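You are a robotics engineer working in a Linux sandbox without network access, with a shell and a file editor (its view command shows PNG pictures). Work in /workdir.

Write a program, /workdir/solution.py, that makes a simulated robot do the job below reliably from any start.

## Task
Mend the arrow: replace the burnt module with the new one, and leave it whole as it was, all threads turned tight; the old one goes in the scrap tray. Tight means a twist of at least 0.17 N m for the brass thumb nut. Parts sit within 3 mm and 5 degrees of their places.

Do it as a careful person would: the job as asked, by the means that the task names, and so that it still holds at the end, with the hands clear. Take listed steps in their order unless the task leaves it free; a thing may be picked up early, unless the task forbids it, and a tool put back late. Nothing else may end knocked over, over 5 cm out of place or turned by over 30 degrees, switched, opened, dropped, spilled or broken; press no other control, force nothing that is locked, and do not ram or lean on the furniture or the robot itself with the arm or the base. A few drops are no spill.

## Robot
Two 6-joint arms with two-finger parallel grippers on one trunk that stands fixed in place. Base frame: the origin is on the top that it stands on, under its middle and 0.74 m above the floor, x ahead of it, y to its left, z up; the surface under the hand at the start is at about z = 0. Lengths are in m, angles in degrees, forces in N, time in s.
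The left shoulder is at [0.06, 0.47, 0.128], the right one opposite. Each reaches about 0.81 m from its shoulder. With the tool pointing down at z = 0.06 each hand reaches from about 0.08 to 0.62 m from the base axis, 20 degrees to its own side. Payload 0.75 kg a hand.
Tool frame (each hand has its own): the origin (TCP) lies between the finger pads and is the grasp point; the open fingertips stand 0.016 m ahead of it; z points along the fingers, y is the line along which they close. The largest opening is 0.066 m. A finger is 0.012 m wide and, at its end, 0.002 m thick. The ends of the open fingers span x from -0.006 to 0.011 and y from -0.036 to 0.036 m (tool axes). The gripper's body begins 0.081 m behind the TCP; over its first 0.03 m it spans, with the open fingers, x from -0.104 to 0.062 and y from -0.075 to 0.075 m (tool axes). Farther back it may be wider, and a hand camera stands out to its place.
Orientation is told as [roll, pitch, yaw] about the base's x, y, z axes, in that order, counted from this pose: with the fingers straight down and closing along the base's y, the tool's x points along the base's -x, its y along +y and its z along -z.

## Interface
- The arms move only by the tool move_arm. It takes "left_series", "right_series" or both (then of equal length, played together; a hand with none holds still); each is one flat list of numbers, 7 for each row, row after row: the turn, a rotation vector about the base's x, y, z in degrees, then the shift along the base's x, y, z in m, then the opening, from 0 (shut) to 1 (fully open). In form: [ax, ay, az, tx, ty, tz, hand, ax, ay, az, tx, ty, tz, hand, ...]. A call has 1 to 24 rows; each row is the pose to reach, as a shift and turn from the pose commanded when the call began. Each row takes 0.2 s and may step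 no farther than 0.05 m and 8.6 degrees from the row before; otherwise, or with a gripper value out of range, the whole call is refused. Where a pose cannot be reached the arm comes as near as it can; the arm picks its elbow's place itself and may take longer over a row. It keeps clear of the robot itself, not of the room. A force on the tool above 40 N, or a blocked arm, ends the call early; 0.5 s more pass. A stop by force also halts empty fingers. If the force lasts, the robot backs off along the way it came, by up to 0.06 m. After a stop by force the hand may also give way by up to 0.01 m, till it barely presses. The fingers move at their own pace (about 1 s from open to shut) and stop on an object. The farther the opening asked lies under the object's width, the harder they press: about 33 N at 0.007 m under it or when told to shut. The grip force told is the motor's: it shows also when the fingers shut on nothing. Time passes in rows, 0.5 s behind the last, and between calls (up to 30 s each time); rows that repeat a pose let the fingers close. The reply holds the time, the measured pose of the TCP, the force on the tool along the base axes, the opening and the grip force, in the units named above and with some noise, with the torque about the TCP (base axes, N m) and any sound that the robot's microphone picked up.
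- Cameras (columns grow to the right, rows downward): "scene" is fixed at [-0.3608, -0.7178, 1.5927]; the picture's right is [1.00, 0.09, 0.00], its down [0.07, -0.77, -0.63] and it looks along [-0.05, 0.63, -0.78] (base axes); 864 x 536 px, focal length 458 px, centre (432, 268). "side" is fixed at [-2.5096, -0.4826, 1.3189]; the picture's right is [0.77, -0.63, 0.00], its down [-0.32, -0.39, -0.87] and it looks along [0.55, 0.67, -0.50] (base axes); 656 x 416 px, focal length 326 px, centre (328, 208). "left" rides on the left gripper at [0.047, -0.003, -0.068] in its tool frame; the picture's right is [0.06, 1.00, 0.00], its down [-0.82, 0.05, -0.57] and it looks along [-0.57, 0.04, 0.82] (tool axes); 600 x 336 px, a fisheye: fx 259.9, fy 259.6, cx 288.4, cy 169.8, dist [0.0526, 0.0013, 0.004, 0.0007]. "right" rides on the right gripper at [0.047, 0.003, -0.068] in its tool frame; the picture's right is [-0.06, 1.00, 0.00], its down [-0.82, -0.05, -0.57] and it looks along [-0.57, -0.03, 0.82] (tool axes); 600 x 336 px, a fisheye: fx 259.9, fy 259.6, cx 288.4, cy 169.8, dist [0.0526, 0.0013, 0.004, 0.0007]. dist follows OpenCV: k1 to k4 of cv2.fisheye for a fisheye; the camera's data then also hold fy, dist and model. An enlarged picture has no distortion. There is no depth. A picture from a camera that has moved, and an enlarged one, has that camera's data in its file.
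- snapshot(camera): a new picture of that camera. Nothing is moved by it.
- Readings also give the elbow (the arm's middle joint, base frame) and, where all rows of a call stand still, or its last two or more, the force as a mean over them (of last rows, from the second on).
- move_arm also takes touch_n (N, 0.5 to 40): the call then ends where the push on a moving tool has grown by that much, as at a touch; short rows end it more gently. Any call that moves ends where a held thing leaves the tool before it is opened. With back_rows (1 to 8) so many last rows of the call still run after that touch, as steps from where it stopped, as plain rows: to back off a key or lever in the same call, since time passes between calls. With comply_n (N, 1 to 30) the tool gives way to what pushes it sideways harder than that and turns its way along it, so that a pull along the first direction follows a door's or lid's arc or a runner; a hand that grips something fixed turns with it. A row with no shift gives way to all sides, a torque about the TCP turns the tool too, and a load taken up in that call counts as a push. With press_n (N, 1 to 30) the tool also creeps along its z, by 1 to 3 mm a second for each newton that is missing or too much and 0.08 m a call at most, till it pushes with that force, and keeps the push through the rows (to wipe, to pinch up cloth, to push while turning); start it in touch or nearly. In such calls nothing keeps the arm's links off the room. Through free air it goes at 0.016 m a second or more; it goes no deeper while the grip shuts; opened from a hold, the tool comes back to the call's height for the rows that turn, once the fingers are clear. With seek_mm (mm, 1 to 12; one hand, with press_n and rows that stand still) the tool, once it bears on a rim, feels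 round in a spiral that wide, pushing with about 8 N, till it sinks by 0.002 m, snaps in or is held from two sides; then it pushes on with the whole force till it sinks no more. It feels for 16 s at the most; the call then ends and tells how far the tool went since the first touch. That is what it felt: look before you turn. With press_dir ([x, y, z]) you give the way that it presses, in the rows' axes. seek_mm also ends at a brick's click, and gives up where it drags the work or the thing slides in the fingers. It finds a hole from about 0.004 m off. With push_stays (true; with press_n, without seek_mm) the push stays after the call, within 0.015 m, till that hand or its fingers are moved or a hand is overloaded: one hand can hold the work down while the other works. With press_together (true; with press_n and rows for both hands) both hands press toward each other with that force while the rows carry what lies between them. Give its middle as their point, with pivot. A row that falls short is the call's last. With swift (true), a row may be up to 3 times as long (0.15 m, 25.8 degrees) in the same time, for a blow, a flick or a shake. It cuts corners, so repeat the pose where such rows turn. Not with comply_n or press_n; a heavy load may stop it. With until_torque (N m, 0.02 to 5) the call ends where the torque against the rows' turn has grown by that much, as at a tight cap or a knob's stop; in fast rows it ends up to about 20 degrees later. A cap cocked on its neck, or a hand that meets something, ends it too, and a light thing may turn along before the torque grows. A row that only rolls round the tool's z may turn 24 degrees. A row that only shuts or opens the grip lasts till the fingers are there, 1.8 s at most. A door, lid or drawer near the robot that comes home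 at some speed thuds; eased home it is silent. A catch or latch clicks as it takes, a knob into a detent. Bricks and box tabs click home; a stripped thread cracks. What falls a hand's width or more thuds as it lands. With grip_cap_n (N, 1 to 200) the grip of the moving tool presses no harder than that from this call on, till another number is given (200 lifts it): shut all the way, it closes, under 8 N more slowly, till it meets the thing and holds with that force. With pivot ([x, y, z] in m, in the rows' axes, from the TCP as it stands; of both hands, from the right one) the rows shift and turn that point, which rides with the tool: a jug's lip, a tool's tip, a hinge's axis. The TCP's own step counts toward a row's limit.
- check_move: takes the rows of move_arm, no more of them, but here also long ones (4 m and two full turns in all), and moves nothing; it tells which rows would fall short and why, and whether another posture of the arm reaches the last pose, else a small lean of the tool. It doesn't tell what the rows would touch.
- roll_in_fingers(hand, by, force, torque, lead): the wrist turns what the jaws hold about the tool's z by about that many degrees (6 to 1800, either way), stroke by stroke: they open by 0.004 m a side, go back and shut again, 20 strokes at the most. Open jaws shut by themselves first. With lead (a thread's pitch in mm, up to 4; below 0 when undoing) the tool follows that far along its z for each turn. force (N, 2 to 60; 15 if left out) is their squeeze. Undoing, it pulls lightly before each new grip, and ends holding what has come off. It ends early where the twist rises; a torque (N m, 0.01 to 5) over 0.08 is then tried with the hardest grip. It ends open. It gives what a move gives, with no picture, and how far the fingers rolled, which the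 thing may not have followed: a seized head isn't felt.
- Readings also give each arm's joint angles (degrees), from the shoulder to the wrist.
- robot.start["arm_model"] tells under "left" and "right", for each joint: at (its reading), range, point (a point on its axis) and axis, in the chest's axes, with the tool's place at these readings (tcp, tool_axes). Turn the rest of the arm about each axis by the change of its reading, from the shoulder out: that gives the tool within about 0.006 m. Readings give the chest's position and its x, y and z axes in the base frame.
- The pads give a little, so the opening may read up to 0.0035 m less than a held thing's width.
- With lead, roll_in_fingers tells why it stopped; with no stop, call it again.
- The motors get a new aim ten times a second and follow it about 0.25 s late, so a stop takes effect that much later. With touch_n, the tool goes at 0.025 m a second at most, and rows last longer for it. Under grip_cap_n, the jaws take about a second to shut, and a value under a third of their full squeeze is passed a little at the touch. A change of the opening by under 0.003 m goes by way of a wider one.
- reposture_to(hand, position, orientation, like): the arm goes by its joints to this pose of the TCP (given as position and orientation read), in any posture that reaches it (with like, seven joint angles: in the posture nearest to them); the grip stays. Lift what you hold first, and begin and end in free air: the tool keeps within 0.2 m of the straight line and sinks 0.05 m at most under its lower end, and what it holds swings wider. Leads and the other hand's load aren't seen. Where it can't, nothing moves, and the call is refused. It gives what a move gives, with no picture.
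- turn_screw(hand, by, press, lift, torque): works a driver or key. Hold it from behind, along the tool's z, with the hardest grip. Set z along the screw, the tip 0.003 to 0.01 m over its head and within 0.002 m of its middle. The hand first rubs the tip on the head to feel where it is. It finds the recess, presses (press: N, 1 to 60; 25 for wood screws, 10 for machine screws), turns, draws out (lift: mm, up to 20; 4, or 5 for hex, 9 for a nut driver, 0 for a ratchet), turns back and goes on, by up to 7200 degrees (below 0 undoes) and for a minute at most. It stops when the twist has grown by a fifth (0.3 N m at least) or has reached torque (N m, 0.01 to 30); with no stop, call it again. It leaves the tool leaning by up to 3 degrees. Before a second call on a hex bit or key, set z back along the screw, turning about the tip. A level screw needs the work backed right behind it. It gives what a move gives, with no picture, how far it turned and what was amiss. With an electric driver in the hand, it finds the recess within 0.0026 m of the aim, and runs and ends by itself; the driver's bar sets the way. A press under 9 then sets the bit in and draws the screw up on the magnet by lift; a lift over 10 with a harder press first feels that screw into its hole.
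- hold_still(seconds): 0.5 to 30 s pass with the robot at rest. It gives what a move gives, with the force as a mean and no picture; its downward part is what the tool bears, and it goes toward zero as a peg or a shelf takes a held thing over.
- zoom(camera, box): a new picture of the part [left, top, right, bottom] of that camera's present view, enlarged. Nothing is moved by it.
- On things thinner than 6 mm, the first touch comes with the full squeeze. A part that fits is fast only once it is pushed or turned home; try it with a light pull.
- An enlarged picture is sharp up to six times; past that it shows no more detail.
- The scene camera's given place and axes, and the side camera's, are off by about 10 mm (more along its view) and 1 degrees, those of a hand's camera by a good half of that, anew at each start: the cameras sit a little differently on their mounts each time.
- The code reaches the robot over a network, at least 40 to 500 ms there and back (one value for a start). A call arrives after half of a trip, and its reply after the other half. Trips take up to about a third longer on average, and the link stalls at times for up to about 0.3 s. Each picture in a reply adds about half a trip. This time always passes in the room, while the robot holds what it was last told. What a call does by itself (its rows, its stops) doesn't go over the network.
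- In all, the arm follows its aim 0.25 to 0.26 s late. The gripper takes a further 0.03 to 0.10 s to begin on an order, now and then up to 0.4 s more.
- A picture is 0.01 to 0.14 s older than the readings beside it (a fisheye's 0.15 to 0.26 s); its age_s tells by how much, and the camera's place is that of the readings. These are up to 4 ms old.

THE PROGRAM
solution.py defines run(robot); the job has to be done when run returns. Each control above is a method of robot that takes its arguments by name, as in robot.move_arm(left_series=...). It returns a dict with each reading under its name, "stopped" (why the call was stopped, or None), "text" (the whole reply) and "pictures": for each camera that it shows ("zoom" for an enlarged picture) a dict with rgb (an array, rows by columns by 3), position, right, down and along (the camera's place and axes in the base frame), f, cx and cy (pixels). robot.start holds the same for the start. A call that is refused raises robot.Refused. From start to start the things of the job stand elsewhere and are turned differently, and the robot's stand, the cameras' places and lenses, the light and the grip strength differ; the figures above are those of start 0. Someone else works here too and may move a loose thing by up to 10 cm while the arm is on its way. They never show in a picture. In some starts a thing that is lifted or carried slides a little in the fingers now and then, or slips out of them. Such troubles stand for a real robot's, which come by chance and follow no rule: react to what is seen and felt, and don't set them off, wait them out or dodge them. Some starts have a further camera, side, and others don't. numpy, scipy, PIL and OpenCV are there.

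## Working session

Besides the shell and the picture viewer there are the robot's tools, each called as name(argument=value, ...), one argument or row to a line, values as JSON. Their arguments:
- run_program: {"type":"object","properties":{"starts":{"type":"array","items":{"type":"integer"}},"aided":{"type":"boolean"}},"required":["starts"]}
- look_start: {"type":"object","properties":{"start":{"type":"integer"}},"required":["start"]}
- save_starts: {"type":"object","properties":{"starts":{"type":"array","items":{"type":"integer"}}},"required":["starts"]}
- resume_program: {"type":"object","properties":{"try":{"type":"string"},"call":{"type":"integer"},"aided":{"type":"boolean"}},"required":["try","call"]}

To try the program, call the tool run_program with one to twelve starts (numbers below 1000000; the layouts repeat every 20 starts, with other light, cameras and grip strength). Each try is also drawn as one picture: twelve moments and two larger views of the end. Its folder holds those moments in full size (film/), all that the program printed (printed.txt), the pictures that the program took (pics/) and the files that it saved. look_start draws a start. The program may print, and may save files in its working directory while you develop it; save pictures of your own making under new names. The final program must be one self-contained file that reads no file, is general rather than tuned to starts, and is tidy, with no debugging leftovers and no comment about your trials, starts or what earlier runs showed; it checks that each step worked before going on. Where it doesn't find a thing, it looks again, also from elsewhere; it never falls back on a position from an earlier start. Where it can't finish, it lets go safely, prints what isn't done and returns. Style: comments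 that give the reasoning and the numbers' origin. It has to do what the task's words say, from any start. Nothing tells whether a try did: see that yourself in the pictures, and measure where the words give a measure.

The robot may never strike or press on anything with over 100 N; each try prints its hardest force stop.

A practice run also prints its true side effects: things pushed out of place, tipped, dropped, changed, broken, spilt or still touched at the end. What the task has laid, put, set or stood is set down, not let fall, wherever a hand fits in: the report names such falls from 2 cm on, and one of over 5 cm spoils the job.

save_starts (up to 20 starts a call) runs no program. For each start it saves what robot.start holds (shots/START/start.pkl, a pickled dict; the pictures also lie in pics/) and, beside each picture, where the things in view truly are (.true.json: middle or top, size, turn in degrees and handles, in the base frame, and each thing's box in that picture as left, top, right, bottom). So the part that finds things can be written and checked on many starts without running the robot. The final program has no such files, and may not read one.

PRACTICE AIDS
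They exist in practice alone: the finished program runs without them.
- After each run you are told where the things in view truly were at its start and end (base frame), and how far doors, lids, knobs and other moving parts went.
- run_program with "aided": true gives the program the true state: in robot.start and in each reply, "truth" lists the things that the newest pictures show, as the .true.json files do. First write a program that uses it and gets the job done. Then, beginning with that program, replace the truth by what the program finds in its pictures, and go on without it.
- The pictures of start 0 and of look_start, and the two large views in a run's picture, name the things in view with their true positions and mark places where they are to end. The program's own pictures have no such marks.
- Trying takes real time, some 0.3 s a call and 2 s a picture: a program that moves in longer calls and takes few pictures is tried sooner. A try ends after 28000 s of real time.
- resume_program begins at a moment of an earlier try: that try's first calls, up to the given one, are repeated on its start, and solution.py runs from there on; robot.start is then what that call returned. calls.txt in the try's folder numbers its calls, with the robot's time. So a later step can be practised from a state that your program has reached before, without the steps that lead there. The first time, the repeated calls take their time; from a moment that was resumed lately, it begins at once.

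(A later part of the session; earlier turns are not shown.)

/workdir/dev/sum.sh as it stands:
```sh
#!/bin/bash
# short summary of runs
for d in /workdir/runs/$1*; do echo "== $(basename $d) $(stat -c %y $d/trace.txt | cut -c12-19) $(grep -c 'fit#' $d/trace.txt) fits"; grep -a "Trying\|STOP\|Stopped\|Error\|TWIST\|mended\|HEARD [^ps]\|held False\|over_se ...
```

```bash
cd /workdir/dev && ./sum.sh 058; cat show.sh
```

```text
== 058_start900 05:26:32 140 fits
[52]0 [164]1 [184]2 [225]3 [261]4 [298]5 
   [424] TWIST 0.39 <6s>
[432]6 [433]7 
   [433] The arrow is mended.
== 058_start902 05:28:45 148 fits
[54]0 [185]1 [205]2 [249]3 [276]4 [307]5 
   [321]   STOP stopped in row 8 (left hand): the held thing left the tool; the commanded pose is now the measured one
   [321] Trying again: the thumb nut slipped out of the fingers.
   [463] TWIST 0.33 <11s>
[471]6 [472]7 
   [472] The arrow is mended.
== 058_start903 05:31:14 141 fits
[52]0 [189]1 [220]2 [264]3 
   [311] Trying again: the new module stands on the socket's rim.
[329]4 [359]5 
   [510] TWIST 0.41 <5s>
[518]6 [519]7 
   [519] The arrow is mended.
== 058_start905 05:28:59 134 fits
[54]0 [161]1 [185]2 [225]3 [257]4 [286]5 
   [448] TWIST 0.30 <13s>
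[456]6 [457]7 
   [457] The arrow is mended.
== 058_start906 05:29:26 136 fits
[51]0 [178]1 [197]2 [236]3 [285]4 [318]5 
   [461] TWIST 0.35 <11s>
[469]6 [470]7 
   [470] The arrow is mended.
== 058_start909 05:32:37 172 fits
[54]0 [174]1 [198]2 [243]3 [305]4 
   [309] Trying again: the hood was moved.
   [350] Trying again: the hood has not gone all the way down.
   [397] Trying again: the hood has not gone all the way down.
[421]5 
   [547] TWIST 0.41 <4s>
[555]6 [556]7 
   [556] The arrow is mended.
== 058_start911 05:29:33 141 fits
[51]0 [164]1 [188]2 [232]3 [303]4 [343]5 
   [464] TWIST 0.33 <9s>
[472]6 [473]7 
   [473] The arrow is mended.
== 058_start912 05:27:56 141 fits
[56]0 [184]1 [206]2 [244]3 [286]4 [313]5 
   [432] TWIST 0.48 <5s>
[440]6 [441]7 
   [441] The arrow is mended.
== 058_start913 05:30:59 149 fits
[51]0 [165]1 [185]2 [231]3 [266]4 [307]5 
   [341] Trying again: the thumb nut stands on the stud's end.
   [492] TWIST 0.34 <11s>
[500]6 [501]7 
   [501] The arrow is mended.
== 058_start916 05:28:24 125 fits
[52]0 [167]1 [186]2 [228]3 [276]4 [305]5 
   [435] TWIST 0.40 <4s>
[443]6 [444]7 
   [444] The arrow is mended.
== 058_start917 05:30:40 144 fits
[52]0 [204]1 [224]2 [266]3 [299]4 [331]5 
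   [462] TWIST 0.43 <10s>
[470]6 [471]7 
   [471] The arrow is mended.
== 058_start918 05:29:29 147 fits
[46]0 [171]1 [192]2 [230]3 
   [234] Trying again: the new module was moved.
[274]4 [303]5 
   [456] TWIST 0.45 <12s>
[464]6 [465]7 
   [465] The arrow is mended.
#!/bin/bash
# show.sh run from to [exclude pattern]
awk -v a=$2 -v b=$3 '{n=substr($1,2,length($1)-2)+0} n>=a&&n<=b' /workdir/runs/$1/trace.txt | grep -av "${4:-fit#\|travel}\|RECOVER\|CHECKP" | cut -c1-${W:-170}
```

```bash
cd /workdir/dev && W=220 ./show.sh 058_start909 322 352; echo ......; W=220 ./show.sh 058_start909 372 421
```

```text
[332]   settle [ 0.13  0.84  0.05 -0.49  0.2  -0.14] 
[333] GRIP hood left 0.0471 (391.3,137.1,28.3,y-175.7,t0.5) 
[335]   held True [ -0.58  -0.05 -27.48] tilt 1.0 
[338]   held True [ -0.56  -0.07 -27.44] tilt 0.9 
[338]   over_seat [-0.03 -2.48 50.84  0.13 -0.51 -0.76] 
[339]   settle [-0.77 -0.11  1.69 -0.53 -0.7  -0.48] 
[340]   held True [ -0.59  -0.01 -27.41] tilt 0.9 
[340]   over_seat [ 0.22 -0.46 48.71  0.65 -0.72 -0.42] 
[341]   held True [ -0.58   0.02 -27.41] tilt 0.9 
[341]   over_seat [ 0.27 -0.4  48.52  0.61 -0.72 -0.39] 
[345]   settle [ 0.11  0.3  -0.58 -0.3   0.42 -0.34] 
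[346]   held True [ -0.83   0.06 -27.18] tilt 1.1 
[346]   over_seat [ 0.56  0.19 10.28 -0.18 -0.17 -0.19] 
[347]   set_down 10.3 -> (193.9,11.6,45.0,y-173.7,t1.7) F [-1.8  2.1  8.4] load (194.1,11.1,17.8,y-83.7,t0.7) 
[348]   press left 6 -> (194.0,11.8,43.8,y-173.7,t1.7) F [-0.9  2.7  6.5] other [ 0.  -0.7  0.5] load (194.3,11.3,16.6,y-83.7,t0.8) 
[349]   press left 6 -> (194.0,11.8,43.7,y-173.7,t1.7) F [-1.6  1.   7.3] other [0.6 0.3 0.4] load (194.3,11.3,16.5,y-83.7,t0.8) 
[350]   held True [ -1.15   0.06 -27.05] tilt 2.2 
[350]   over_seat [ 1.62  0.76  4.48  0.87 -0.68 -0.59] 
[350] Trying again: the hood has not gone all the way down.
......
[372]   settle [ 0.5   0.32 -0.6   0.01 -0.02 -0.38] 
[373] GRIP hood left 0.0471 (301.0,239.9,26.9,y6.2,t0.4) 
[375]   held True [ -0.43   0.06 -27.24] tilt 0.3 
[378]   held True [ -0.45   0.12 -27.21] tilt 0.2 
[378]   over_seat [ 0.75  0.54 42.76 -0.19  0.07  0.25] 
[380]   settle [ 0.26  0.06 -1.54  0.43  0.34  0.16] 
[381]   held True [ -0.47   0.11 -27.19] tilt 0.2 
[381]   over_seat [ 0.04  0.33 45.55 -0.33  0.47  0.23] 
[382]   held True [ -0.46   0.11 -27.2 ] tilt 0.2 
[382]   over_seat [ 0.21  0.33 45.75 -0.31  0.45  0.23] 
[386]   settle [-0.14  0.49 -1.73 -0.12 -0.16 -0.24] 
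[387]   held True [ -0.54   0.11 -27.12] tilt 0.2 
[387]   over_seat [-0.83 -0.37  8.93  0.15  0.22 -0.37] 
[392]   settle [ 0.49 -0.    1.65  0.16 -0.35 -0.06] 
[393]   held True [ -0.53   0.13 -27.13] tilt 0.2 
[393]   over_seat [ 0.51  0.49 12.52  0.32  0.14 -0.03] 
[394]   set_down 12.5 -> (195.0,9.0,47.2,y6.6,t1.4) F [ 1.3 -0.2 10.5] load (194.7,8.4,20.1,y-83.1,t1.2) 
[395]   press left 6 -> (195.1,8.7,47.0,y6.7,t1.5) F [-1.   0.4 10.5] other [0.4 0.6 0.4] load (194.8,8.1,19.9,y-83.0,t1.3) 
[396]   press left 6 -> (195.2,8.7,46.9,y6.8,t1.5) F [-0.9  1.5  9.3] other [-0.6  0.1  0.9] load (194.9,8.1,19.8,y-82.9,t1.3) 
[397]   held True [ -2.     0.08 -26.84] tilt 5.3 
[397]   over_seat [ 5.45 -0.95  7.6  -5.06 -1.34  0.04] 
[397] Trying again: the hood has not gone all the way down.
[401]   held True [ -1.95   0.04 -26.88] tilt 5.3 
[401]   over_seat [ 0.94  0.06 49.02 -0.11 -1.04 -0.09] 
[402]   held True [ -1.97   0.03 -26.87] tilt 5.3 
[402]   over_seat [ 0.71  0.06 49.03 -0.12 -1.08 -0.08] 
[408]   settle [ 0.27 -0.3  -0.76 -0.25 -0.24 -0.06] 
[409]   held True [ -2.05   0.05 -26.78] tilt 5.4 
[409]   over_seat [ 1.08 -0.4  10.32  0.3   0.04 -0.08] 
[412]   settle [-0.19 -0.26 -1.27  0.38 -0.35 -0.15] 
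[413]   held True [ -2.05   0.06 -26.78] tilt 5.4 
[413]   over_seat [-0.06 -0.05  9.94  0.37  0.33 -0.17] 
[414]   set_down 9.9 -> (193.6,12.6,39.5,y6.5,t5.9) F [ 0.5 -2.3  6.2] load (194.3,12.8,12.7,y-83.4,t0.6) 
[415]   press left 6 -> (193.6,12.5,39.4,y6.5,t6.0) F [-1.9  2.4  9.9] other [ 0.1  0.2 -0.1] load (194.3,12.8,12.6,y-83.4,t0.7) 
[416]   press left 6 -> (193.6,12.5,39.4,y6.5,t6.0) F [-1.9  2.3 10.5] other [ 0.6  0.7 -0.9] load (194.3,12.8,12.6,y-83.4,t0.7) 
[417]   held True [ -2.1    0.05 -26.77] tilt 5.6 
[417]   over_seat [ 0.26  0.42 -0.01  0.29  0.43 -0.22] 
[421]   off_seat hood [-0.44  0.21  0.05 -0.08 -0.16 -0.28] 
[421] ===== fit_nut
```

```bash
cd /workdir/dev && W=220 ./show.sh 058_start903 285 329; echo ......; W=220 ./show.sh 058_start913 320 343
```

```text
[285]   settle [ 0.1   0.19  0.75 -0.22  0.27  0.16] 
[286] GRIP new module left 0.0229 (172.1,-168.4,28.9,y157.9,t40.0) 
[288]   held True [ 12.27  -0.15 -22.99] tilt 40.2 
[291]   held True [ 11.9  -0.1 -22.5] tilt 40.0 
[291]   over_seat [ 1.96 -1.72 30.61  0.13 -0.01 -0.19] 
[292]   settle [-0.31 -1.01 -1.61 -0.07  0.21  0.28] 
[293]   held True [ 11.87  -0.1  -22.49] tilt 39.9 
[293]   over_seat [ 1.45  0.1  18.21 -0.14 -0.22  0.33] 
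[294]   held True [ 11.86  -0.1  -22.51] tilt 39.8 
[294]   over_seat [ 1.37  0.06 18.11 -0.05 -0.23  0.34] 
[300]   settle [ 0.48  0.28 -0.76 -0.74  0.49  0.15] 
[301]   held True [ 11.82  -0.1  -22.58] tilt 39.9 
[301]   over_seat [-0.94 -0.07  9.16 -0.04 -1.31 -0.01] 
[304]   settle [-0.25 -0.23  0.06  0.1   0.04 -0.08] 
[305]   held True [ 11.82  -0.08 -22.5 ] tilt 40.1 
[305]   over_seat [ 0.47 -0.1   9.25 -0.33  0.08 -0.11] 
[306]   set_down 9.3 -> (275.1,66.3,43.5,y136.9,t41.4) F [-1.1  3.5 10.7] load (279.3,62.0,18.8,y-134.0,t1.4) 
[307]   press left 6 -> (275.1,66.0,43.3,y136.9,t41.4) F [-0.8  1.2 10.7] other [-0.3 -0.2 -0.5] load (279.3,61.6,18.6,y-134.0,t1.5) 
[308]   press left 6 -> (275.0,65.9,43.3,y137.2,t41.4) F [-0.8  4.4  9.8] other [ 0.2 -0.6  0.3] load (279.1,61.5,18.6,y-133.9,t1.5) 
[309]   press left 10 -> (275.2,65.7,43.4,y137.1,t41.5) F [ 0.6 -2.1 11.7] other [ 0.  -0.5  0.4] load (279.3,61.3,18.7,y-133.9,t1.6) 
[310]   press left 16 -> (275.3,65.6,43.3,y136.9,t41.9) F [-0.2  3.2 19.4] other [-1.   0.4  0.1] load (279.6,61.1,18.7,y-134.1,t1.9) 
[311]   held True [ 12.    -0.07 -22.32] tilt 40.6 
[311]   over_seat [ 3.48  5.21  5.44  1.19 -0.6  -0.3 ] 
[311] Trying again: the new module stands on the socket's rim.
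[315]   held True [ 12.7   -0.06 -23.23] tilt 40.5 
[315]   over_seat [ 0.56  1.18 20.28  0.15  0.43  0.48] 
[316]   held True [ 12.72  -0.07 -23.4 ] tilt 40.1 
[316]   over_seat [ 0.48  1.22 20.04  0.51  0.42  0.49] 
[318]   settle [ 0.15  0.46 -0.34  0.19  0.23  0.02] 
[319]   held True [ 12.58  -0.06 -23.27] tilt 40.0 
[319]   over_seat [-0.63 -0.56  9.38 -0.18 -0.07  0.12] 
[321]   settle [ 0.25 -0.3   0.51 -0.38 -0.2  -0.19] 
[322]   held True [ 12.64  -0.05 -23.42] tilt 40.0 
[322]   over_seat [ 0.    0.3   9.83  0.22 -0.49 -0.43] 
[323]   set_down 9.8 -> (275.4,69.0,42.3,y136.0,t41.1) F [-5.5  6.7 10.7] load (279.5,64.7,16.3,y-134.5,t1.2) 
[324]   HEARD snap
[324]   press left 6 -> (275.4,69.8,39.7,y136.0,t40.7) F [-0.6  0.6  8.7] other [0.2 0.  0.2] load (279.3,65.7,13.7,y-134.5,t0.8) 
[325]   press left 6 -> (275.5,69.8,39.7,y135.9,t40.6) F [-0.9  1.2  8.8] other [-0.6 -0.2 -0.2] load (279.4,65.7,13.7,y-134.6,t0.8) 
[329]   off_seat new module [ 0.02 -0.07  0.82 -0.21  0.13 -0.67] 
[329] ===== fit_hood
......
[321]   held True [ -0.26  -0.12 -21.21] tilt 0.2 
[321] stroke [-145.  145.] 
[324]   held True [  0.1    0.04 -25.16] tilt 0.6 
[324]   over_seat [ 0.34  1.18 12.03  0.1   0.14 -0.09] 
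[325]   settle [ 0.32 -1.05 -0.48  0.27  0.19 -0.08] 
[326]   held True [  0.11   0.06 -25.16] tilt 0.6 
[326]   over_seat [ 1.03 -0.01 15.39 -0.12  0.28 -0.08] 
[327]   held True [  0.09   0.06 -25.15] tilt 0.6 
[327]   over_seat [ 1.15 -0.33 15.29  0.06  0.2  -0.13] 
[335]   settle [ 0.2  -0.    1.11 -0.18 -0.19 -0.05] 
[336]   held True [  0.17   0.05 -25.23] tilt 0.7 
[336]   over_seat [-0.11  0.32  6.06 -0.02 -0.06 -0.01] 
[337]   set_down 6.1 -> (161.2,16.8,71.7,y67.2,t1.2) F [ 1.  -3.1  6.1] load (161.3,16.5,46.5,y67.2,t0.5) 
[338]   press left 6 -> (161.3,16.8,71.7,y67.2,t1.2) F [-0.8  2.9 11.4] other [0.6 0.3 0.2] load (161.4,16.5,46.5,y67.2,t0.5) 
[339]   press left 6 -> (161.3,16.7,71.6,y67.2,t1.2) F [-0.3  3.2 11.3] other [-0.3 -0.9  0.6] load (161.4,16.4,46.4,y67.2,t0.5) 
[340]   roll -290 -> (156.1,15.1,71.5,y137.7,t1.3) J6 -144.5 lead -0.50 F [-0.9 -1.5 12.2] T [0.21 0.   0.1 ] op 0.0234 
[341]   held True [  0.45  -0.13 -25.44] tilt 0.6 
[341]   over_seat [   3.16   -4.96   -0.21    0.44   -0.72 -138.99] 
[341] Trying again: the thumb nut stands on the stud's end.
```

```bash
cd /workdir/dev && cat d_arm.py
```

```text
# ---------------------------------------------------------------- the arms

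JOINTS = [0, 1, 3, 4, 5, 6]     # the third of the seven listed joints is a dummy
# Measured in slow sweeps: a joint only starts to move once its command leads by this much ...
DEAD_BAND = np.array([0.25, 0.6, 0.25, 0.06, 0.03, 0.2]) * DEG
# ... and beyond that its motor pushes with so many N m for each radian of lead.
STIFFNESS = np.array([100, 190, 240, 100, 100, 11.0])
# The links as arm_model gives them; the upper arm is cranked at the elbow.
UPPER_ARM, FOREARM, HAND, CRANK = 0.3058, 0.3, 0.1997, 11.2 * DEG
FULL_OPENING = 66 * MM
SPREAD = 20 * MM                # open fingers stand this much wider than what they take
TIPS = shift(z=16 * MM)         # the fingertips in the tool's frame
ROLL = np.eye(6)[5]             # the joint that rolls the tool


class Arm:
    """One arm, moved in true poses. The joints' zero errors (`offset`) and the camera's place on
    the hand (`mount`) are measured at the start. `lead` is how far each joint's command is ahead
    of the joint; moves take up the friction's dead band by it, so that small steps come out true.
    `load` is the thing in its fingers, and `held` that thing's pose in the tool's frame."""

    def __init__(self, robot, side, sounds):
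        self.robot, self.side, self.sounds = robot, side, sounds
        model = robot.start['arm_model'][side]
        chest = frame(orthonormal(robot.start['chest axes']), robot.start['chest position'])
        self.at = np.array(model['at'])[JOINTS] * DEG
        self.range = np.array(model['range'])[JOINTS] * DEG
        self.points = apply(chest, np.array(model['point'])[JOINTS])
        self.axes = np.array([chest[:3, :3] @ model['axis'][j] / norm(model['axis'][j]) for j in JOINTS])
        self.home = chest @ frame(orthonormal(model['tool_axes']), model['tcp'])
        self.shoulder = self.points[1]
        self.offset, self.lead, self.grip = np.zeros(6), np.zeros(6), 1.0
        self.other = self.load = self.held = self.width = self.white = None
        self.calibrated = self.pressing = self.adrift = False
        self.q = self.at
        self.read(robot.start)
        self.command = self.joints_for(frame(DOWN[:3, :3], self.pose[:3, 3]), self.q)
        self.mount = inverse(self.pose) @ View(robot.start['pictures'][side]).pose

    def kinematics(self, q):
        """The tool's pose at these joint angles, and its Jacobian."""
        pose, axes, points = np.eye(4), [], []
        for axis, point, turn in zip(self.axes, self.points,
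                                     Rotation.from_rotvec(self.axes * (q - self.at)[:, None]).as_matrix()):
            axes.append(pose[:3, :3] @ axis)
            points.append(apply(pose, point))
            pose = pose @ frame(turn, point - turn @ point)
        pose = pose @ self.home
        return pose, np.hstack([np.cross(axes, pose[:3, 3] - np.array(points)), axes]).T

    def joints_for(self, pose, q):
        for _ in range(40):
            now, jacobian = self.kinematics(q)
            miss = gap(pose, now)
            if abs(miss).max() < 1e-6:
                return q
            step = np.linalg.solve(jacobian.T @ jacobian + 1e-6 * np.eye(6), jacobian.T @ miss)
            q = q + step / max(1.0, abs(step).max() / 0.35)
        return None

    def posture(self, pose):
        """The joint readings that put the tool at a true pose, elbow up, or None if there are none.
        A nearly straight elbow (under 20 degrees) moves the tool too coarsely to count."""
        x, y, z = apply(pose, [0, 0, -HAND]) - self.shoulder
        bend = (x * x + y * y + z * z - UPPER_ARM ** 2 - FOREARM ** 2) / (2 * UPPER_ARM * FOREARM)
        if abs(bend) >= 1:
            return None
        pan, bend = np.arctan2(y, x), np.arccos(bend)
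        lift = np.arctan2(np.hypot(x, y), z) - np.arctan2(FOREARM * np.sin(bend), UPPER_ARM + FOREARM * np.cos(bend))
        hand = (inverse(spin(z=pan) @ spin(y=lift + bend)) @ pose)[:3, :3]
        twist = wrap(2 * np.arctan2(hand[1, 2], hand[0, 2])) / 2
        hand = spin(z=-twist)[:3, :3] @ hand
        pitch, roll, way = np.arctan2(hand[0, 2], hand[2, 2]), np.arctan2(hand[1, 0], hand[1, 1]), self.axes[0, 2]
        q = self.joints_for(pose, np.array([way * pan, lift - CRANK, bend + CRANK, way * twist, pitch, way * roll]))
        if q is None:
            return None
        q = wrap(q - self.offset)
        fits = (q > self.range[:, 0] + 4 * DEG).all() and (q < self.range[:, 1] - 4 * DEG).all()
        return q if fits and q[2] > 20 * DEG else None

    def pose_at(self, q):
        return self.kinematics(q + self.offset)[0]

    @property
    def pose(self):
        return self.pose_at(self.q)

    def read(self, reply):
        angles = np.array(reply[self.side + '_joint angles'])[JOINTS] * DEG
        finer = self.joints_for(read_pose(reply, self.side), angles)     # the pose has more digits
        self.q = finer if finer is not None and abs(finer - angles).max() < 0.5 * DEG else angles
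        self.opening = reply[self.side + '_opening']
        self.force, self.torque = (np.array(reply[self.side + name]) for name in ('_wrist_force', '_wrist_torque'))
        if self.load:
            self.load.pose = self.pose @ self.held

    def call(self, control, **arguments):
        try:
            reply = getattr(self.robot, control)(**arguments)
        except self.robot.Refused as refusal:
            raise Trouble(f'{control} was refused: {refusal}') from refusal
        if reply.get('heard'):
            self.sounds.append(str(reply['heard']))
        if self.side + '_opening' in reply:
            self.read(reply)
            self.other.read(reply)
        return reply

    def look(self, box=None):
        if box is None:
            view = View(self.call('snapshot', camera=self.side)['pictures'][self.side], self.white)
        else:
            view = View(self.call('zoom', camera=self.side, box=box)['pictures']['zoom'], self.white)
        view.arm, view.q, view.pose = self, self.q, self.pose @ self.mount
        view.doubt = amounts(2, 2, 1.5, 0.4, 0.4, 0.4) if self.calibrated else amounts(12, 12, 12, 3.5, 3.5, 3.5)
        mask_fingers(view, self.mount, self.opening)
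        return view

    def send(self, targets, **options):
        """Play joint targets as rows; tells if the twist asked for ended them. Rows count from the
        commanded pose, so that is kept track of; it lies off the readings by the joints' lead and
        by a sag that changes slowly."""
        sag = self.command - self.q - self.lead
        ends, targets = [self.q + self.lead] + list(targets), []
        for a, b in zip(ends, ends[1:]):        # a row may go 0.05 m and 8.6 degrees, a pure roll 24
            d = gap(self.kinematics(b + sag)[0], self.kinematics(a + sag)[0])
            turn = max(norm(d[3:]), abs(b - a).max()) / (7.5 * DEG if abs(b - a)[:5].max() > 1e-9 else 21 * DEG)
            count = int(max(norm(d[:3]) / 0.045, turn)) + 1
            targets += [a + (b - a) * k / count for k in range(1, count + 1)]
        for first in range(0, len(targets), 24):
            origin, rows = self.kinematics(self.command)[0], []
            for q in targets[first:first + 24]:
                d = gap(self.kinematics(q + sag)[0], origin)
                rows += [float(v) for v in (*(d[3:] / DEG), *d[:3], self.grip)]
            series = {self.side + '_series': rows}
            if self.other.pressing:             # a hand without rows would stop pressing
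                series[self.other.side + '_series'] = [0, 0, 0, 0, 0, 0, self.other.grip] * (len(rows) // 7)
            stopped = self.call('move_arm', **series, **options)['stopped'] or ''
            if stopped:
                q, self.adrift, self.other.adrift = self.q, True, True
            self.command, self.lead = q + sag, q - self.q
            if self.load and (self.opening < self.width - 5 * MM or 'held thing' in stopped):
                thing, self.load = self.load, None
                raise Trouble(f'the {thing.name} slipped out of the fingers')
            if 'torque' in stopped:
                return True
            if stopped:
                raise Trouble(stopped)
        return False

    def anchor(self):
        """A stop leaves the command unknown by a degree or two, and a roll would then wobble.
        Sending the arm to a pose makes it known again. It sags by up to 8 mm, so the pose is that much higher."""
        pose = shift(z=8 * MM) @ self.kinematics(self.q)[0]
        if self.adrift and (q := self.joints_for(pose, self.q)) is not None:
            turn = Rotation.from_matrix(pose[:3, :3] @ DOWN[:3, :3].T).as_euler('xyz', degrees=True)
            with suppress(Trouble):
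                self.call('reposture_to', hand=self.side, position=pose[:3, 3].tolist(), orientation=turn.tolist(),
                          like=np.insert(q / DEG, 2, 0).tolist())
                self.command, self.lead, self.adrift = q, np.zeros(6), False

    def ease(self):
        """Take the command back to within the dead band, so that the arm pushes on nothing."""
        self.pressing = False
        if (abs(self.lead) > 1.01 * DEAD_BAND).any():
            self.send([self.q + self.lead * 0.5] + [self.q + np.clip(self.lead, -DEAD_BAND, DEAD_BAND)] * 2)
            self.lead = np.clip(self.lead, -DEAD_BAND, DEAD_BAND)

    def led(self, path):
        """Targets for a path of joint readings: each joint's command leads by its dead band in
        the direction in which it is going."""
        lead, targets = np.clip(self.lead, -DEAD_BAND, DEAD_BAND), []
        for last, q in zip([self.q] + path, path):
            lead = np.clip(lead + 20 * (q - last), -DEAD_BAND, DEAD_BAND)
            targets.append(q + lead)
        return targets

    def follow(self, path, wait=2):
        """Go through joint readings in free air."""
        start, targets = self.q, self.led(path)
        self.send(targets + targets[-1:] * wait)
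        if apart(self.pose, self.pose_at(path[-1])) > (30 if self.calibrated else 50) * MM:
            self.adrift = True
            raise Unreached(f'the {self.side} hand fell short of its goal')
        # A joint that has been dragged along lags by its dead band; the rest is the arm's sag.
        lead = targets[-1] - path[-1]
        dragged = (abs(self.q - start) > 0.12 * DEG) & (abs(lead) > 0.99 * DEAD_BAND) & ((self.q - start) * lead > 0)
        self.lead = np.where(dragged, lead, np.clip(self.lead, -DEAD_BAND, DEAD_BAND))

    def line(self, start, goal, step):
        """Joint readings that take the tool's origin along a straight line. The wrist's joints turn
        evenly on the way, so they stay within their ranges and off the stretched wrist."""
        end = self.posture(goal)
        if end is None:
            raise Unreached(f'the {self.side} hand does not reach {goal[:3, 3].round(3).tolist()}')
        a, b = self.pose_at(start)[:3, 3], goal[:3, 3]
        count = int(max(norm(b - a) / step, abs(end - start).max() / (7 * DEG))) + 1
        path = []
        for k in range(1, count + 1):
            q = start + (end - start) * k / count
            for _ in range(4):
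                pose, jacobian = self.kinematics(q + self.offset)
                q[:3] += np.linalg.solve(jacobian[:3, :3], a + (b - a) * k / count - pose[:3, 3])
            path.append(q)
        return path

    def move(self, goal, step=6 * MM):
        self.follow(self.line(self.q, goal, step))

    def rise(self, height, step=6 * MM):
        self.move(shift(z=height) @ self.pose, step)

    def settle(self, goal, within=0.7 * MM, height=1.5 * MM, point=TIPS):
        """Correct small misses until the readings put a point of the tool at its goal. The big joints
        stick and slip by 1 to 2 mm, so the last of a sideways miss is taken out by leaning the wrist."""
        for _ in range(10):
            miss = gap(goal @ point, self.pose @ point)
            upright = norm(miss[3:5]) < 1.2 * DEG
            if upright and norm(miss[:2]) < within and abs(miss[2]) < height and abs(miss[5]) < 0.7 * DEG:
                return
            if not upright or norm(miss[:2]) > 3.5 * MM:
                self.move(goal, 3 * MM)
                continue
            pose, jacobian = self.kinematics(self.q + self.offset)
            jacobian[:3] += np.cross(jacobian[3:].T, pose[:3, :3] @ point[:3, 3]).T
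            change = np.linalg.solve(jacobian, np.eye(6)[2] * miss[2] * 0.8 * (abs(miss[2]) > height))
            left = miss - jacobian @ change
            change[3:] += np.linalg.solve(jacobian[[0, 1, 5], 3:], left[[0, 1, 5]] * 0.85)
            self.follow([self.q + change], wait=1)

    def set_down(self, depth, overshoots=(4, 7, 10, 13, 16)):
        """Lower the tool until it bears on something that is expected `depth` below it. The arm is
        soft, about 1 N for each mm, so a command a few mm too deep makes a gentle contact."""
        start, reached = self.pose, self.q
        for beyond in overshoots:
            goal = shift(z=-depth - beyond * MM) @ start
            path = self.line(reached, goal, 2 * MM)
            targets = self.led(path)
            self.send(targets + targets[-1:] * 2)
            reached = path[-1]
            if self.pose[2, 3] - goal[2, 3] > 3 * MM:
                break

    def press(self, force):
        """Push downward with about that many newtons (upward, if below zero) from where the tool is."""
        torques = self.kinematics(self.q + self.offset)[1][2] * -force
        push = torques / STIFFNESS + DEAD_BAND * np.clip(torques / 0.3, -1, 1)
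        self.send(list(np.linspace(self.q + self.lead, self.q + push, 4)[1:]) + [self.q + push])

    def roll(self, angle, step=20 * DEG, **options):
        """Turn the last joint alone by that angle, whatever the others are pushing with."""
        start, count = self.q + self.lead, int(abs(angle) / step) + 1
        return self.send([start + ROLL * angle * min(k / count, 1) for k in range(1, count + 2)], **options)

    def set_grip(self, opening, force=200):
        """Open or shut the fingers where they are; that takes about a second."""
        self.grip = min(1.0, opening / FULL_OPENING)
        if opening:
            self.load = None
        self.send([self.q + self.lead] * 6, grip_cap_n=force)

    def let_go(self):
        self.ease()
        self.set_grip(self.width + SPREAD)
```

```bash
cd /workdir/dev && cat a_base.py b_vision.py
```

```text
"""Mend the arrow sign: thumb nut off, hood off, burnt module into the scrap tray, new module in, hood on, nut tight.

The arms read their pose some millimetres and degrees wrong, and a part has about a millimetre of play on its seat. So
the program first measures the cameras' mounts and the joints' zero errors, and from then on steers by the hand cameras:
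it fits edge models of the things to the pictures, and lines a part up with its seat within one picture. It looks again
just before each grasp, and checks each grasp and each placing by the fingers' opening, by sound, by twist or in a
picture. After a slip, or if a thing has been moved, it searches for the thing and takes that step again.

Lengths are in metres and angles in radians, unless a comment says otherwise.
"""
from contextlib import suppress
from functools import lru_cache, partial
from itertools import islice, product

import cv2
import numpy as np
from scipy.ndimage import map_coordinates
from scipy.optimize import least_squares
from scipy.spatial.transform import Rotation

MM = 0.001
DEG = np.pi / 180


class Trouble(Exception):
    """A step has not worked; the text says what was seen or felt."""


class Moved(Trouble):
    """A thing is no longer where it was seen."""


class Unreached(Trouble):
    """A hand has no way to a pose."""


# ---------------------------------------------------------------- poses (4 x 4 matrices)

def frame(turn=np.eye(3), place=(0, 0, 0)):
    pose = np.eye(4)
    pose[:3, :3], pose[:3, 3] = turn, place
    return pose


def shift(x=0.0, y=0.0, z=0.0):
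    return frame(place=(x, y, z))


def spin(x=0.0, y=0.0, z=0.0):
    return frame(Rotation.from_rotvec([x, y, z]).as_matrix())


def flat(x, y, yaw, z=0.0):
    return shift(x, y, z) @ spin(z=yaw)


def nudge(six):
    return shift(*six[:3]) @ spin(*six[3:])


def inverse(pose):
    return frame(pose[:3, :3].T, -pose[:3, :3].T @ pose[:3, 3])


def apply(pose, points):
    return np.asarray(points, float) @ pose[:3, :3].T + pose[:3, 3]


def gap(to, origin):
    """Shift and rotation vector that lead from one pose to another, in their common axes."""
    turn = Rotation.from_matrix(to[:3, :3] @ origin[:3, :3].T).as_rotvec()
    return np.r_[to[:3, 3] - origin[:3, 3], turn]


def amounts(*six):
    """Three lengths in mm and three angles in degrees, as m and radians."""
    return np.array(six) * np.repeat([MM, DEG], 3)


def apart(a, b):
    """One measure for the distance between two poses: a turn counts as its arc 0.1 m out."""
    return norm(gap(a, b) * np.repeat([1, 0.1], 3))


def yaw_of(pose):
    return np.arctan2(pose[1, 0], pose[0, 0])


def wrap(angle):
    return (angle + np.pi) % (2 * np.pi) - np.pi


def norm(vector):
    return float(np.linalg.norm(vector))


def orthonormal(columns):
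    u, _, v = np.linalg.svd(np.array(columns, float).T)
    return u @ v


DOWN = spin(y=np.pi)        # the tool with its fingers straight down, closing along y


def leaning(point, heading, lean, yaw):
    """The tool's pose at a point: fingers down, turned by yaw, then leant towards a heading."""
    return shift(*point) @ spin(z=heading) @ spin(y=lean) @ spin(z=yaw - heading) @ DOWN


def read_pose(reply, side):
    turn = Rotation.from_euler('xyz', reply[side + '_orientation'], degrees=True).as_matrix()
    return frame(turn @ DOWN[:3, :3], reply[side + '_position'])


# ---------------------------------------------------------------- pictures

LIGHT, YELLOW, BLUE, RED, SOOT = range(5)       # the channels in which edges are sought


def ramp(values, low, high):
    """0 at `low`, 1 at `high`. All limits on colours are shares of the bench's brightness, and lie
    between the values that a thing and its surroundings have in the pictures."""
    return np.clip((values - low) / (high - low), 0, 1).astype(np.float32)


class View:
    """One picture with its lens. `pose` (camera in the world) and `masked` (pixels covered
    by the fingers) are filled in by the arm that took it."""

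    def __init__(self, data, white=None):
        self.focal = np.array([data['f'], data.get('fy', data['f'])])
        self.middle = np.array([data['cx'], data['cy']]) - 0.5
        self.dist = data.get('dist')
        self.pose = frame(orthonormal([data['right'], data['down'], data['along']]), data['position'])
        rgb = data['rgb'].astype(np.float32)
        self.size = np.array(rgb.shape[1::-1])
        self.masked, self.doubt = np.zeros(rgb.shape[:2], bool), np.zeros(6)
        if white is None:
            # The pale bench fills most of the brighter part of a wide view, so it serves as the
            # white reference against exposure and colour cast.
            grey = rgb.mean(2)
            low, high = np.percentile(grey, [72, 92])
            white = np.maximum(np.median(rgb[(grey >= low) & (grey <= high)], axis=0), 20)
        self.white, self.rgb = white, rgb / np.float32(white)
        r, g, b = self.rgb.transpose(2, 0, 1)
        light = (r + g + b) / 3
        # Soot is darker than the bench, and neither bluish like the board nor red like the tray.
        bluish = cv2.GaussianBlur(b - r, (0, 0), 0.7) / (light + 0.05)
        soot = ramp(light, 0.75, 0.45) * ramp(bluish, 0.14, 0) * ramp(r - g, 0.2, 0.1)
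        self.channels = np.stack([light, (r + g) / 2 - b, b - r, r - g, soot])

    def project(self, points):
        """Pixels of points that are given in the camera's frame."""
        xy, z = points[..., :2], points[..., 2]
        if self.dist is None:
            scale = 1 / np.maximum(z, 1e-4)
        else:
            r = np.linalg.norm(xy, axis=-1) + 1e-12
            t = np.arctan2(r, z)
            scale = t * np.polyval([*self.dist[::-1], 1], t * t) / r
        return xy * scale[..., None] * self.focal + self.middle

    def pixels(self, points):
        return self.project(apply(inverse(self.pose), points))

    def shows(self, pixels):
        inside = ((pixels > 3) & (pixels < self.size - 4)).all(-1)
        if self.dist is not None:       # a fisheye's picture is black beyond about 67 degrees
            inside &= np.linalg.norm((pixels - self.middle) / self.focal, axis=-1) < 1.17
        i = np.clip(np.round(pixels), 0, self.size - 1).astype(int)
        return inside & ~self.masked[i[..., 1], i[..., 0]]

    def sample(self, channel, pixels):
        where = [np.broadcast_to(channel, pixels.shape[:-1]), pixels[..., 1], pixels[..., 0]]
        return map_coordinates(self.channels, where, order=1, mode='nearest')


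# An edge model is a table with one row for each point on an edge: its place (3), the edge's
# direction (3), a direction across it (3), and its look (3). The look is a channel, whether that
# rises (+1) or falls (-1) across the edge or may do either (0), and the least step that counts.

def edge(a, b, across, look, step=2 * MM):
    a, b = np.array(a, float), np.array(b, float)
    count = max(2, int(norm(b - a) / step) + 1)
    rest = np.r_[(b - a) / norm(b - a), across, look]
    return np.hstack([np.linspace(a, b, count), np.tile(rest, (count, 1))])


def circle(radius, count):
    t = np.arange(count) * 2 * np.pi / count
    return radius * np.c_[np.cos(t), np.sin(t), 0 * t]


def ring(centre, radius, look, count):
    out = circle(1, count)
    return np.hstack([np.array(centre) + radius * out, np.cross([0, 0, 1], out), out, np.tile(look, (count, 1))])


def bar_outline(eye, a, b, section, look, step=2 * MM):
    """The two outline edges, seen from `eye`, of a convex section that runs from a to b."""
    a, b, section = np.array(a, float), np.array(b, float), np.array(section, float)
    along = (b - a) / norm(b - a)
    rays = a + section - eye
    rays -= np.outer(rays @ along, along)
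    ahead = rays.mean(0)
    bearing = np.arctan2(rays @ np.cross(along, ahead), rays @ ahead)
    return np.vstack([edge(a + section[i], b + section[i], way * np.cross(along, rays[i]) / norm(rays[i]), look, step)
                      for i, way in ((bearing.argmax(), 1), (bearing.argmin(), -1))])


def outline(eye, corners, look, count=70):
    """The outline of a convex body with these corners, seen from `eye`."""
    rays = corners - eye
    ahead = np.clip(0, rays.min(0), rays.max(0)) + 1e-6 * rays.mean(0)
    right = np.cross(ahead, [0.6, 0.7, 0.1])
    plane = np.c_[rays @ right * norm(ahead), rays @ np.cross(ahead, right)] / (rays @ ahead)[:, None]
    hull = cv2.convexHull(np.float32(plane / abs(plane).max() * 1000), returnPoints=False)[:, 0]
    loop = rays[np.r_[hull, hull[0]]]
    far = np.linalg.norm(loop, axis=1)
    reached = np.r_[0, np.cumsum(np.linalg.norm(np.diff(loop / far[:, None], axis=0), axis=1))]
    i, part = np.divmod(np.interp((np.arange(count) + 0.5) / count * reached[-1], reached, np.arange(len(loop))), 1)
    i = i.astype(int)
    sides = loop[i + 1] - loop[i]
    along = sides / np.linalg.norm(sides, axis=1, keepdims=True)
    points = loop[i] + sides * part[:, None]
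    return np.hstack([eye + points, along, np.cross(along, points) / far[i, None], np.tile(look, (count, 1))])


def rounded(width, length, radius, z, count=5):
    """The corners of a level oblong with rounded corners."""
    quarter = np.linspace(0, np.pi / 2, count)
    arc = [width / 2 - radius, length / 2 - radius, z] + radius * np.c_[np.cos(quarter), np.sin(quarter), 0 * quarter]
    return np.vstack([arc * [x, y, 1] for x in (1, -1) for y in (1, -1)])


def behind_box(eye, points, pose, size, margin=0.0):
    """Which points a box (standing on the origin of `pose`) hides from the eye; not those on its near faces."""
    back = inverse(pose @ shift(z=size[2] / 2))
    eye, half = apply(back, eye), np.array(size) / 2 + margin
    rays = apply(back, points) - eye
    rays[abs(rays) < 1e-9] = 1e-9
    a, b = (-half - eye) / rays, (half - eye) / rays
    enter, leave = np.minimum(a, b).max(1), np.maximum(a, b).min(1)
    return (enter < leave) & (leave > 0) & ((1 - enter) * np.linalg.norm(rays, axis=1) > 4 * MM)


def edge_normals(view, pose, rows):
    """Where the rows fall in the picture, with unit vectors along and across each edge."""
    points = apply(pose, rows[:, :3])
    pixels = view.project(points)
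    along, across = (view.project(points + 1e-4 * rows[:, i:i + 3] @ pose[:3, :3].T) - pixels for i in (3, 6))
    along /= np.linalg.norm(along, axis=1, keepdims=True) + 1e-12
    normal = along[:, ::-1] * [-1, 1]
    normal *= np.where((normal * across).sum(1) < 0, -1, 1)[:, None]
    return pixels, along, normal


def seek_edges(view, pose, rows, reach):
    """For each row, the likeliest step in the picture within about `reach` pixels of it."""
    pixels, along, normal = edge_normals(view, pose, rows)
    steps = np.arange(-int(1.5 * reach) - 3, int(1.5 * reach) + 4.0)
    spots = (pixels[:, None, None] + normal[:, None, None] * steps[:, None, None]
             + along[:, None, None] * np.array([-1.5, 0, 1.5])[:, None])
    profile = view.sample(rows[:, 9, None, None], spots).mean(2)
    slope = profile[:, 2:] - profile[:, :-2]
    sign = np.where(rows[:, 10:11] == 0, np.sign(slope[:, 1:-1]), rows[:, 10:11])
    left, top, right = slope[:, :-2] * sign, slope[:, 1:-1] * sign, slope[:, 2:] * sign
    strength = np.clip((left + right) / rows[:, 11:] - 0.5, 0, 1) * (top >= right) * (top > left)
    score = strength * np.sqrt(np.maximum(top, 0)) * np.exp(-0.5 * (steps[2:-2] / reach) ** 2)
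    best = np.arange(len(rows)), score.argmax(1)
    left, top, right = left[best], top[best], right[best]
    offset = steps[best[1] + 2] + np.clip(0.5 * (left - right) / np.minimum(left - 2 * top + right, -1e-9), -0.5, 0.5)
    return pixels + normal * offset[:, None], normal, strength[best]


class Fit:
    """A model's pose in the world, as found in pictures. `share` is the part of its visible
    edge points that lie on an edge, and `count` their number."""

    def __init__(self, pose, share, count, covariance):
        self.pose, self.share, self.count, self.covariance = pose, share, count, covariance


def visible_rows(view, model, pose, hidden_by):
    rows = model(apply(inverse(pose), view.pose[:3, 3]))
    points = apply(pose, rows[:, :3])
    keep = view.shows(view.pixels(points))
    for box in hidden_by:
        keep &= ~behind_box(view.pose[:3, 3], points, *box, margin=1.0 * MM)
    return rows[keep]


def search(view, model, guess, doubt, hidden_by, seed):
    """Draw poses round a guess, keep those whose edges have most contrast, and draw anew round
    them, ever more finely. This takes a fit past the wrong edges that lie near the right ones."""
    draw, mean, to_camera = np.random.default_rng(seed), np.zeros(6), inverse(view.pose)
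    spread, weight = doubt, np.linalg.inv(doubt)
    for _ in range(9):
        rows = visible_rows(view, model, guess @ nudge(mean), hidden_by)
        rows = rows[::len(rows) // 110 + 1]
        if len(rows) < 5:
            break
        x = mean + draw.standard_normal((700, 6)) @ np.linalg.cholesky(spread).T
        moved = np.einsum('kij,nj->kni', Rotation.from_rotvec(x[:, 3:]).as_matrix(), rows[:, :3]) + x[:, None, :3]
        pixels = view.project(apply(to_camera @ guess, moved))
        normal = edge_normals(view, to_camera @ guess @ nudge(mean), rows)[2]
        width = max(0.5 * np.median((pixels * normal).sum(2).std(0)), 0.006 * view.focal[0])
        blurred = np.array([cv2.blur(c, (2 * int(width * 0.7) + 1,) * 2) for c in view.channels])
        outer, inner = (np.clip(np.round(pixels + way * width * normal), 0, view.size - 1).astype(int)
                        for way in (1, -1))
        channel = rows[:, 9].astype(int)
        step = blurred[channel, outer[..., 1], outer[..., 0]] - blurred[channel, inner[..., 1], inner[..., 0]]
        step = np.where(rows[:, 10] == 0, abs(step) / 2, step * rows[:, 10])
        score = (np.clip(step / rows[:, 11], -1, 2) * view.shows(pixels)).mean(1) - 0.004 * ((x @ weight) * x).sum(1)
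        best = x[np.argsort(-score)[:35]]
        mean, spread = best.mean(0), np.cov(best.T) + 0.15 * spread
        if width <= 0.006 * view.focal[0]:
            break
    return mean


def fit_edges(shots, guess, doubt, x, hidden_by):
    """Move a model from the pose `guess` nudged by x until its edges lie on those of the pictures."""
    prior = np.linalg.inv(doubt)
    for angle in (0.025, 0.015, 0.009, 0.006, 0.006):     # how far off edges are sought, in radians
        pose, found = guess @ nudge(x), []
        for view, model in shots:
            rows, to_camera = visible_rows(view, model, pose, hidden_by), inverse(view.pose)
            if len(rows):
                found.append((view, to_camera, rows, *seek_edges(view, to_camera @ pose, rows, angle * view.focal[0])))
        if not found:
            return Fit(guess, 0.0, 0, doubt)

        def misses(six):        # in radians, so that enlarged pictures count alike
            moved = guess @ nudge(six)
            return np.concatenate([((view.project(apply(to_camera @ moved, rows[:, :3])) - spot) * normal).sum(1)
                                   / view.focal[0] for view, to_camera, rows, spot, normal, _ in found])

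        strength = np.concatenate([f[-1] for f in found])
        miss = misses(x)
        slopes = np.stack([misses(x + 1e-6 * unit) - miss for unit in np.eye(6)], 1) / 1e-6
        for k in range(5):
            scale = max(0.002, angle / (1.5 + k))
            # Neighbouring points err together, so five of them count as one.
            weight = strength / (1 + (miss / scale) ** 2) ** 2 / scale ** 2 / 5
            information = slopes.T @ (slopes * weight[:, None]) + prior
            change = -np.linalg.solve(information, slopes.T @ (weight * miss) + prior @ x)
            x, miss = x + change, miss + slopes @ change
    good = (abs(miss) < 0.004) & (strength > 0.2)       # that is one pixel of a hand camera
    return Fit(guess @ nudge(x), good.mean(), int(good.sum()), np.linalg.inv(information))


def locate(shots, guess, axes, freedom, hidden_by=(), tries=3):
    """The best fit of a model near a guess.

    shots: pairs of a view and a model (a function of the eye's place in the model's frame), all
    taken from one place; freedom: how far the thing may be from the guess, along and about the
    axes of the pose `axes`; hidden_by: (pose, size) of boxes that may stand in the way."""
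    view, model = shots[0]
    doubt = 1e-10 * np.eye(6)
    for pivot, sigmas in ((axes, freedom), (view.pose, view.doubt)):
        pivot = inverse(guess) @ pivot
        turn = pivot[:3, :3]
        lever = np.block([[turn, np.cross(pivot[:3, 3], turn.T).T], [np.zeros((3, 3)), turn]]) * sigmas
        doubt += lever @ lever.T
    fits = [fit_edges(shots, guess, doubt, np.zeros(6), hidden_by)]
    for seed in range(tries):
        if seed and max(fit.share for fit in fits) > 0.9:
            break
        fits.append(fit_edges(shots, guess, doubt, search(view, model, guess, doubt, hidden_by, seed), hidden_by))
    return max(fits, key=lambda fit: fit.share * fit.count)


def grid(*axes):
    return np.stack(np.meshgrid(*axes, indexing='ij'), -1).reshape(-1, len(axes))


# The outline of one finger in the tool's frame, y counted outward from its pad. It was
# triangulated from pictures at several openings: the outer edge on the camera's side, the tip,
# and the pad's edge on the far side.
FINGER_BACK = np.array([(8.4, 1.55, 16), (14.29, 15.16, -14)]) * MM
FINGER_TIP = np.array([(8.4, -0.05, 16), (-1.4, -0.1, 16)]) * MM
FINGER_FAR = np.array([(-1.4, -0.14, 16), (-16.14, 4.02, -24)]) * MM
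FINGER_ZOOM = [135, 30, 465, 336]        # the part of a hand's picture that shows those edges
# A generous polygon round all that a finger covers in its hand's picture.
FINGER_COVER = np.array([(-2.5, -1, 16), (9.5, -1, 17), (9.5, 2, 17), (17, 17, -17), (25, 17, -30), (25, 120, -30),
                         (0, 120, -90), (-40, 7, -90)]) * MM


def on_finger(points, way, opening):
    return (points + [0, opening / 2, 0]) * [1, way, 1]


def finger_model(opening):
    rows = []
    for way in (1, -1):
        for ends, part, out, step in ((FINGER_BACK, (0.05, 0.9), (1, 0, 0), 1.2),
                                      (FINGER_TIP, (0.2, 0.8), (0, -way, 0), 0.5),
                                      (FINGER_FAR, (0.05, 1.0), (0, -way, 0), 1.5)):
            a, b = on_finger(ends, way, opening)
            rows.append(edge(a + (b - a) * part[0], a + (b - a) * part[1], out, (LIGHT, 1, 0.1), step * MM))
    return lambda eye: np.vstack(rows)


def find_mount(pictures, told):
    """The camera's true pose in the tool's frame, from (view, opening) pairs that show the bare
    fingers. The told mount is off by some 5 mm and half a degree."""
    shots = []
    for view, opening in pictures:
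        view.pose, view.doubt, view.masked = told, np.zeros(6), np.zeros_like(view.masked)
        shots.append((view, finger_model(opening)))
    fit = locate(shots, np.eye(4), told, amounts(7, 7, 7, 0.7, 0.7, 0.7), tries=5)
    return inverse(fit.pose) @ told, fit


def mask_fingers(view, mount, opening):
    mask = np.zeros(view.masked.shape, np.uint8)
    for way in (1, -1):
        corners = on_finger(FINGER_COVER, way, opening)
        border = np.vstack([np.linspace(a, b, 12) for a, b in zip(corners, np.roll(corners, -1, 0))])
        pixels = np.clip(view.project(apply(inverse(mount), border)), -5000, 5000)
        cv2.fillPoly(mask, [pixels.round().astype(np.int32)], 1)
    view.masked = mask > 0
```

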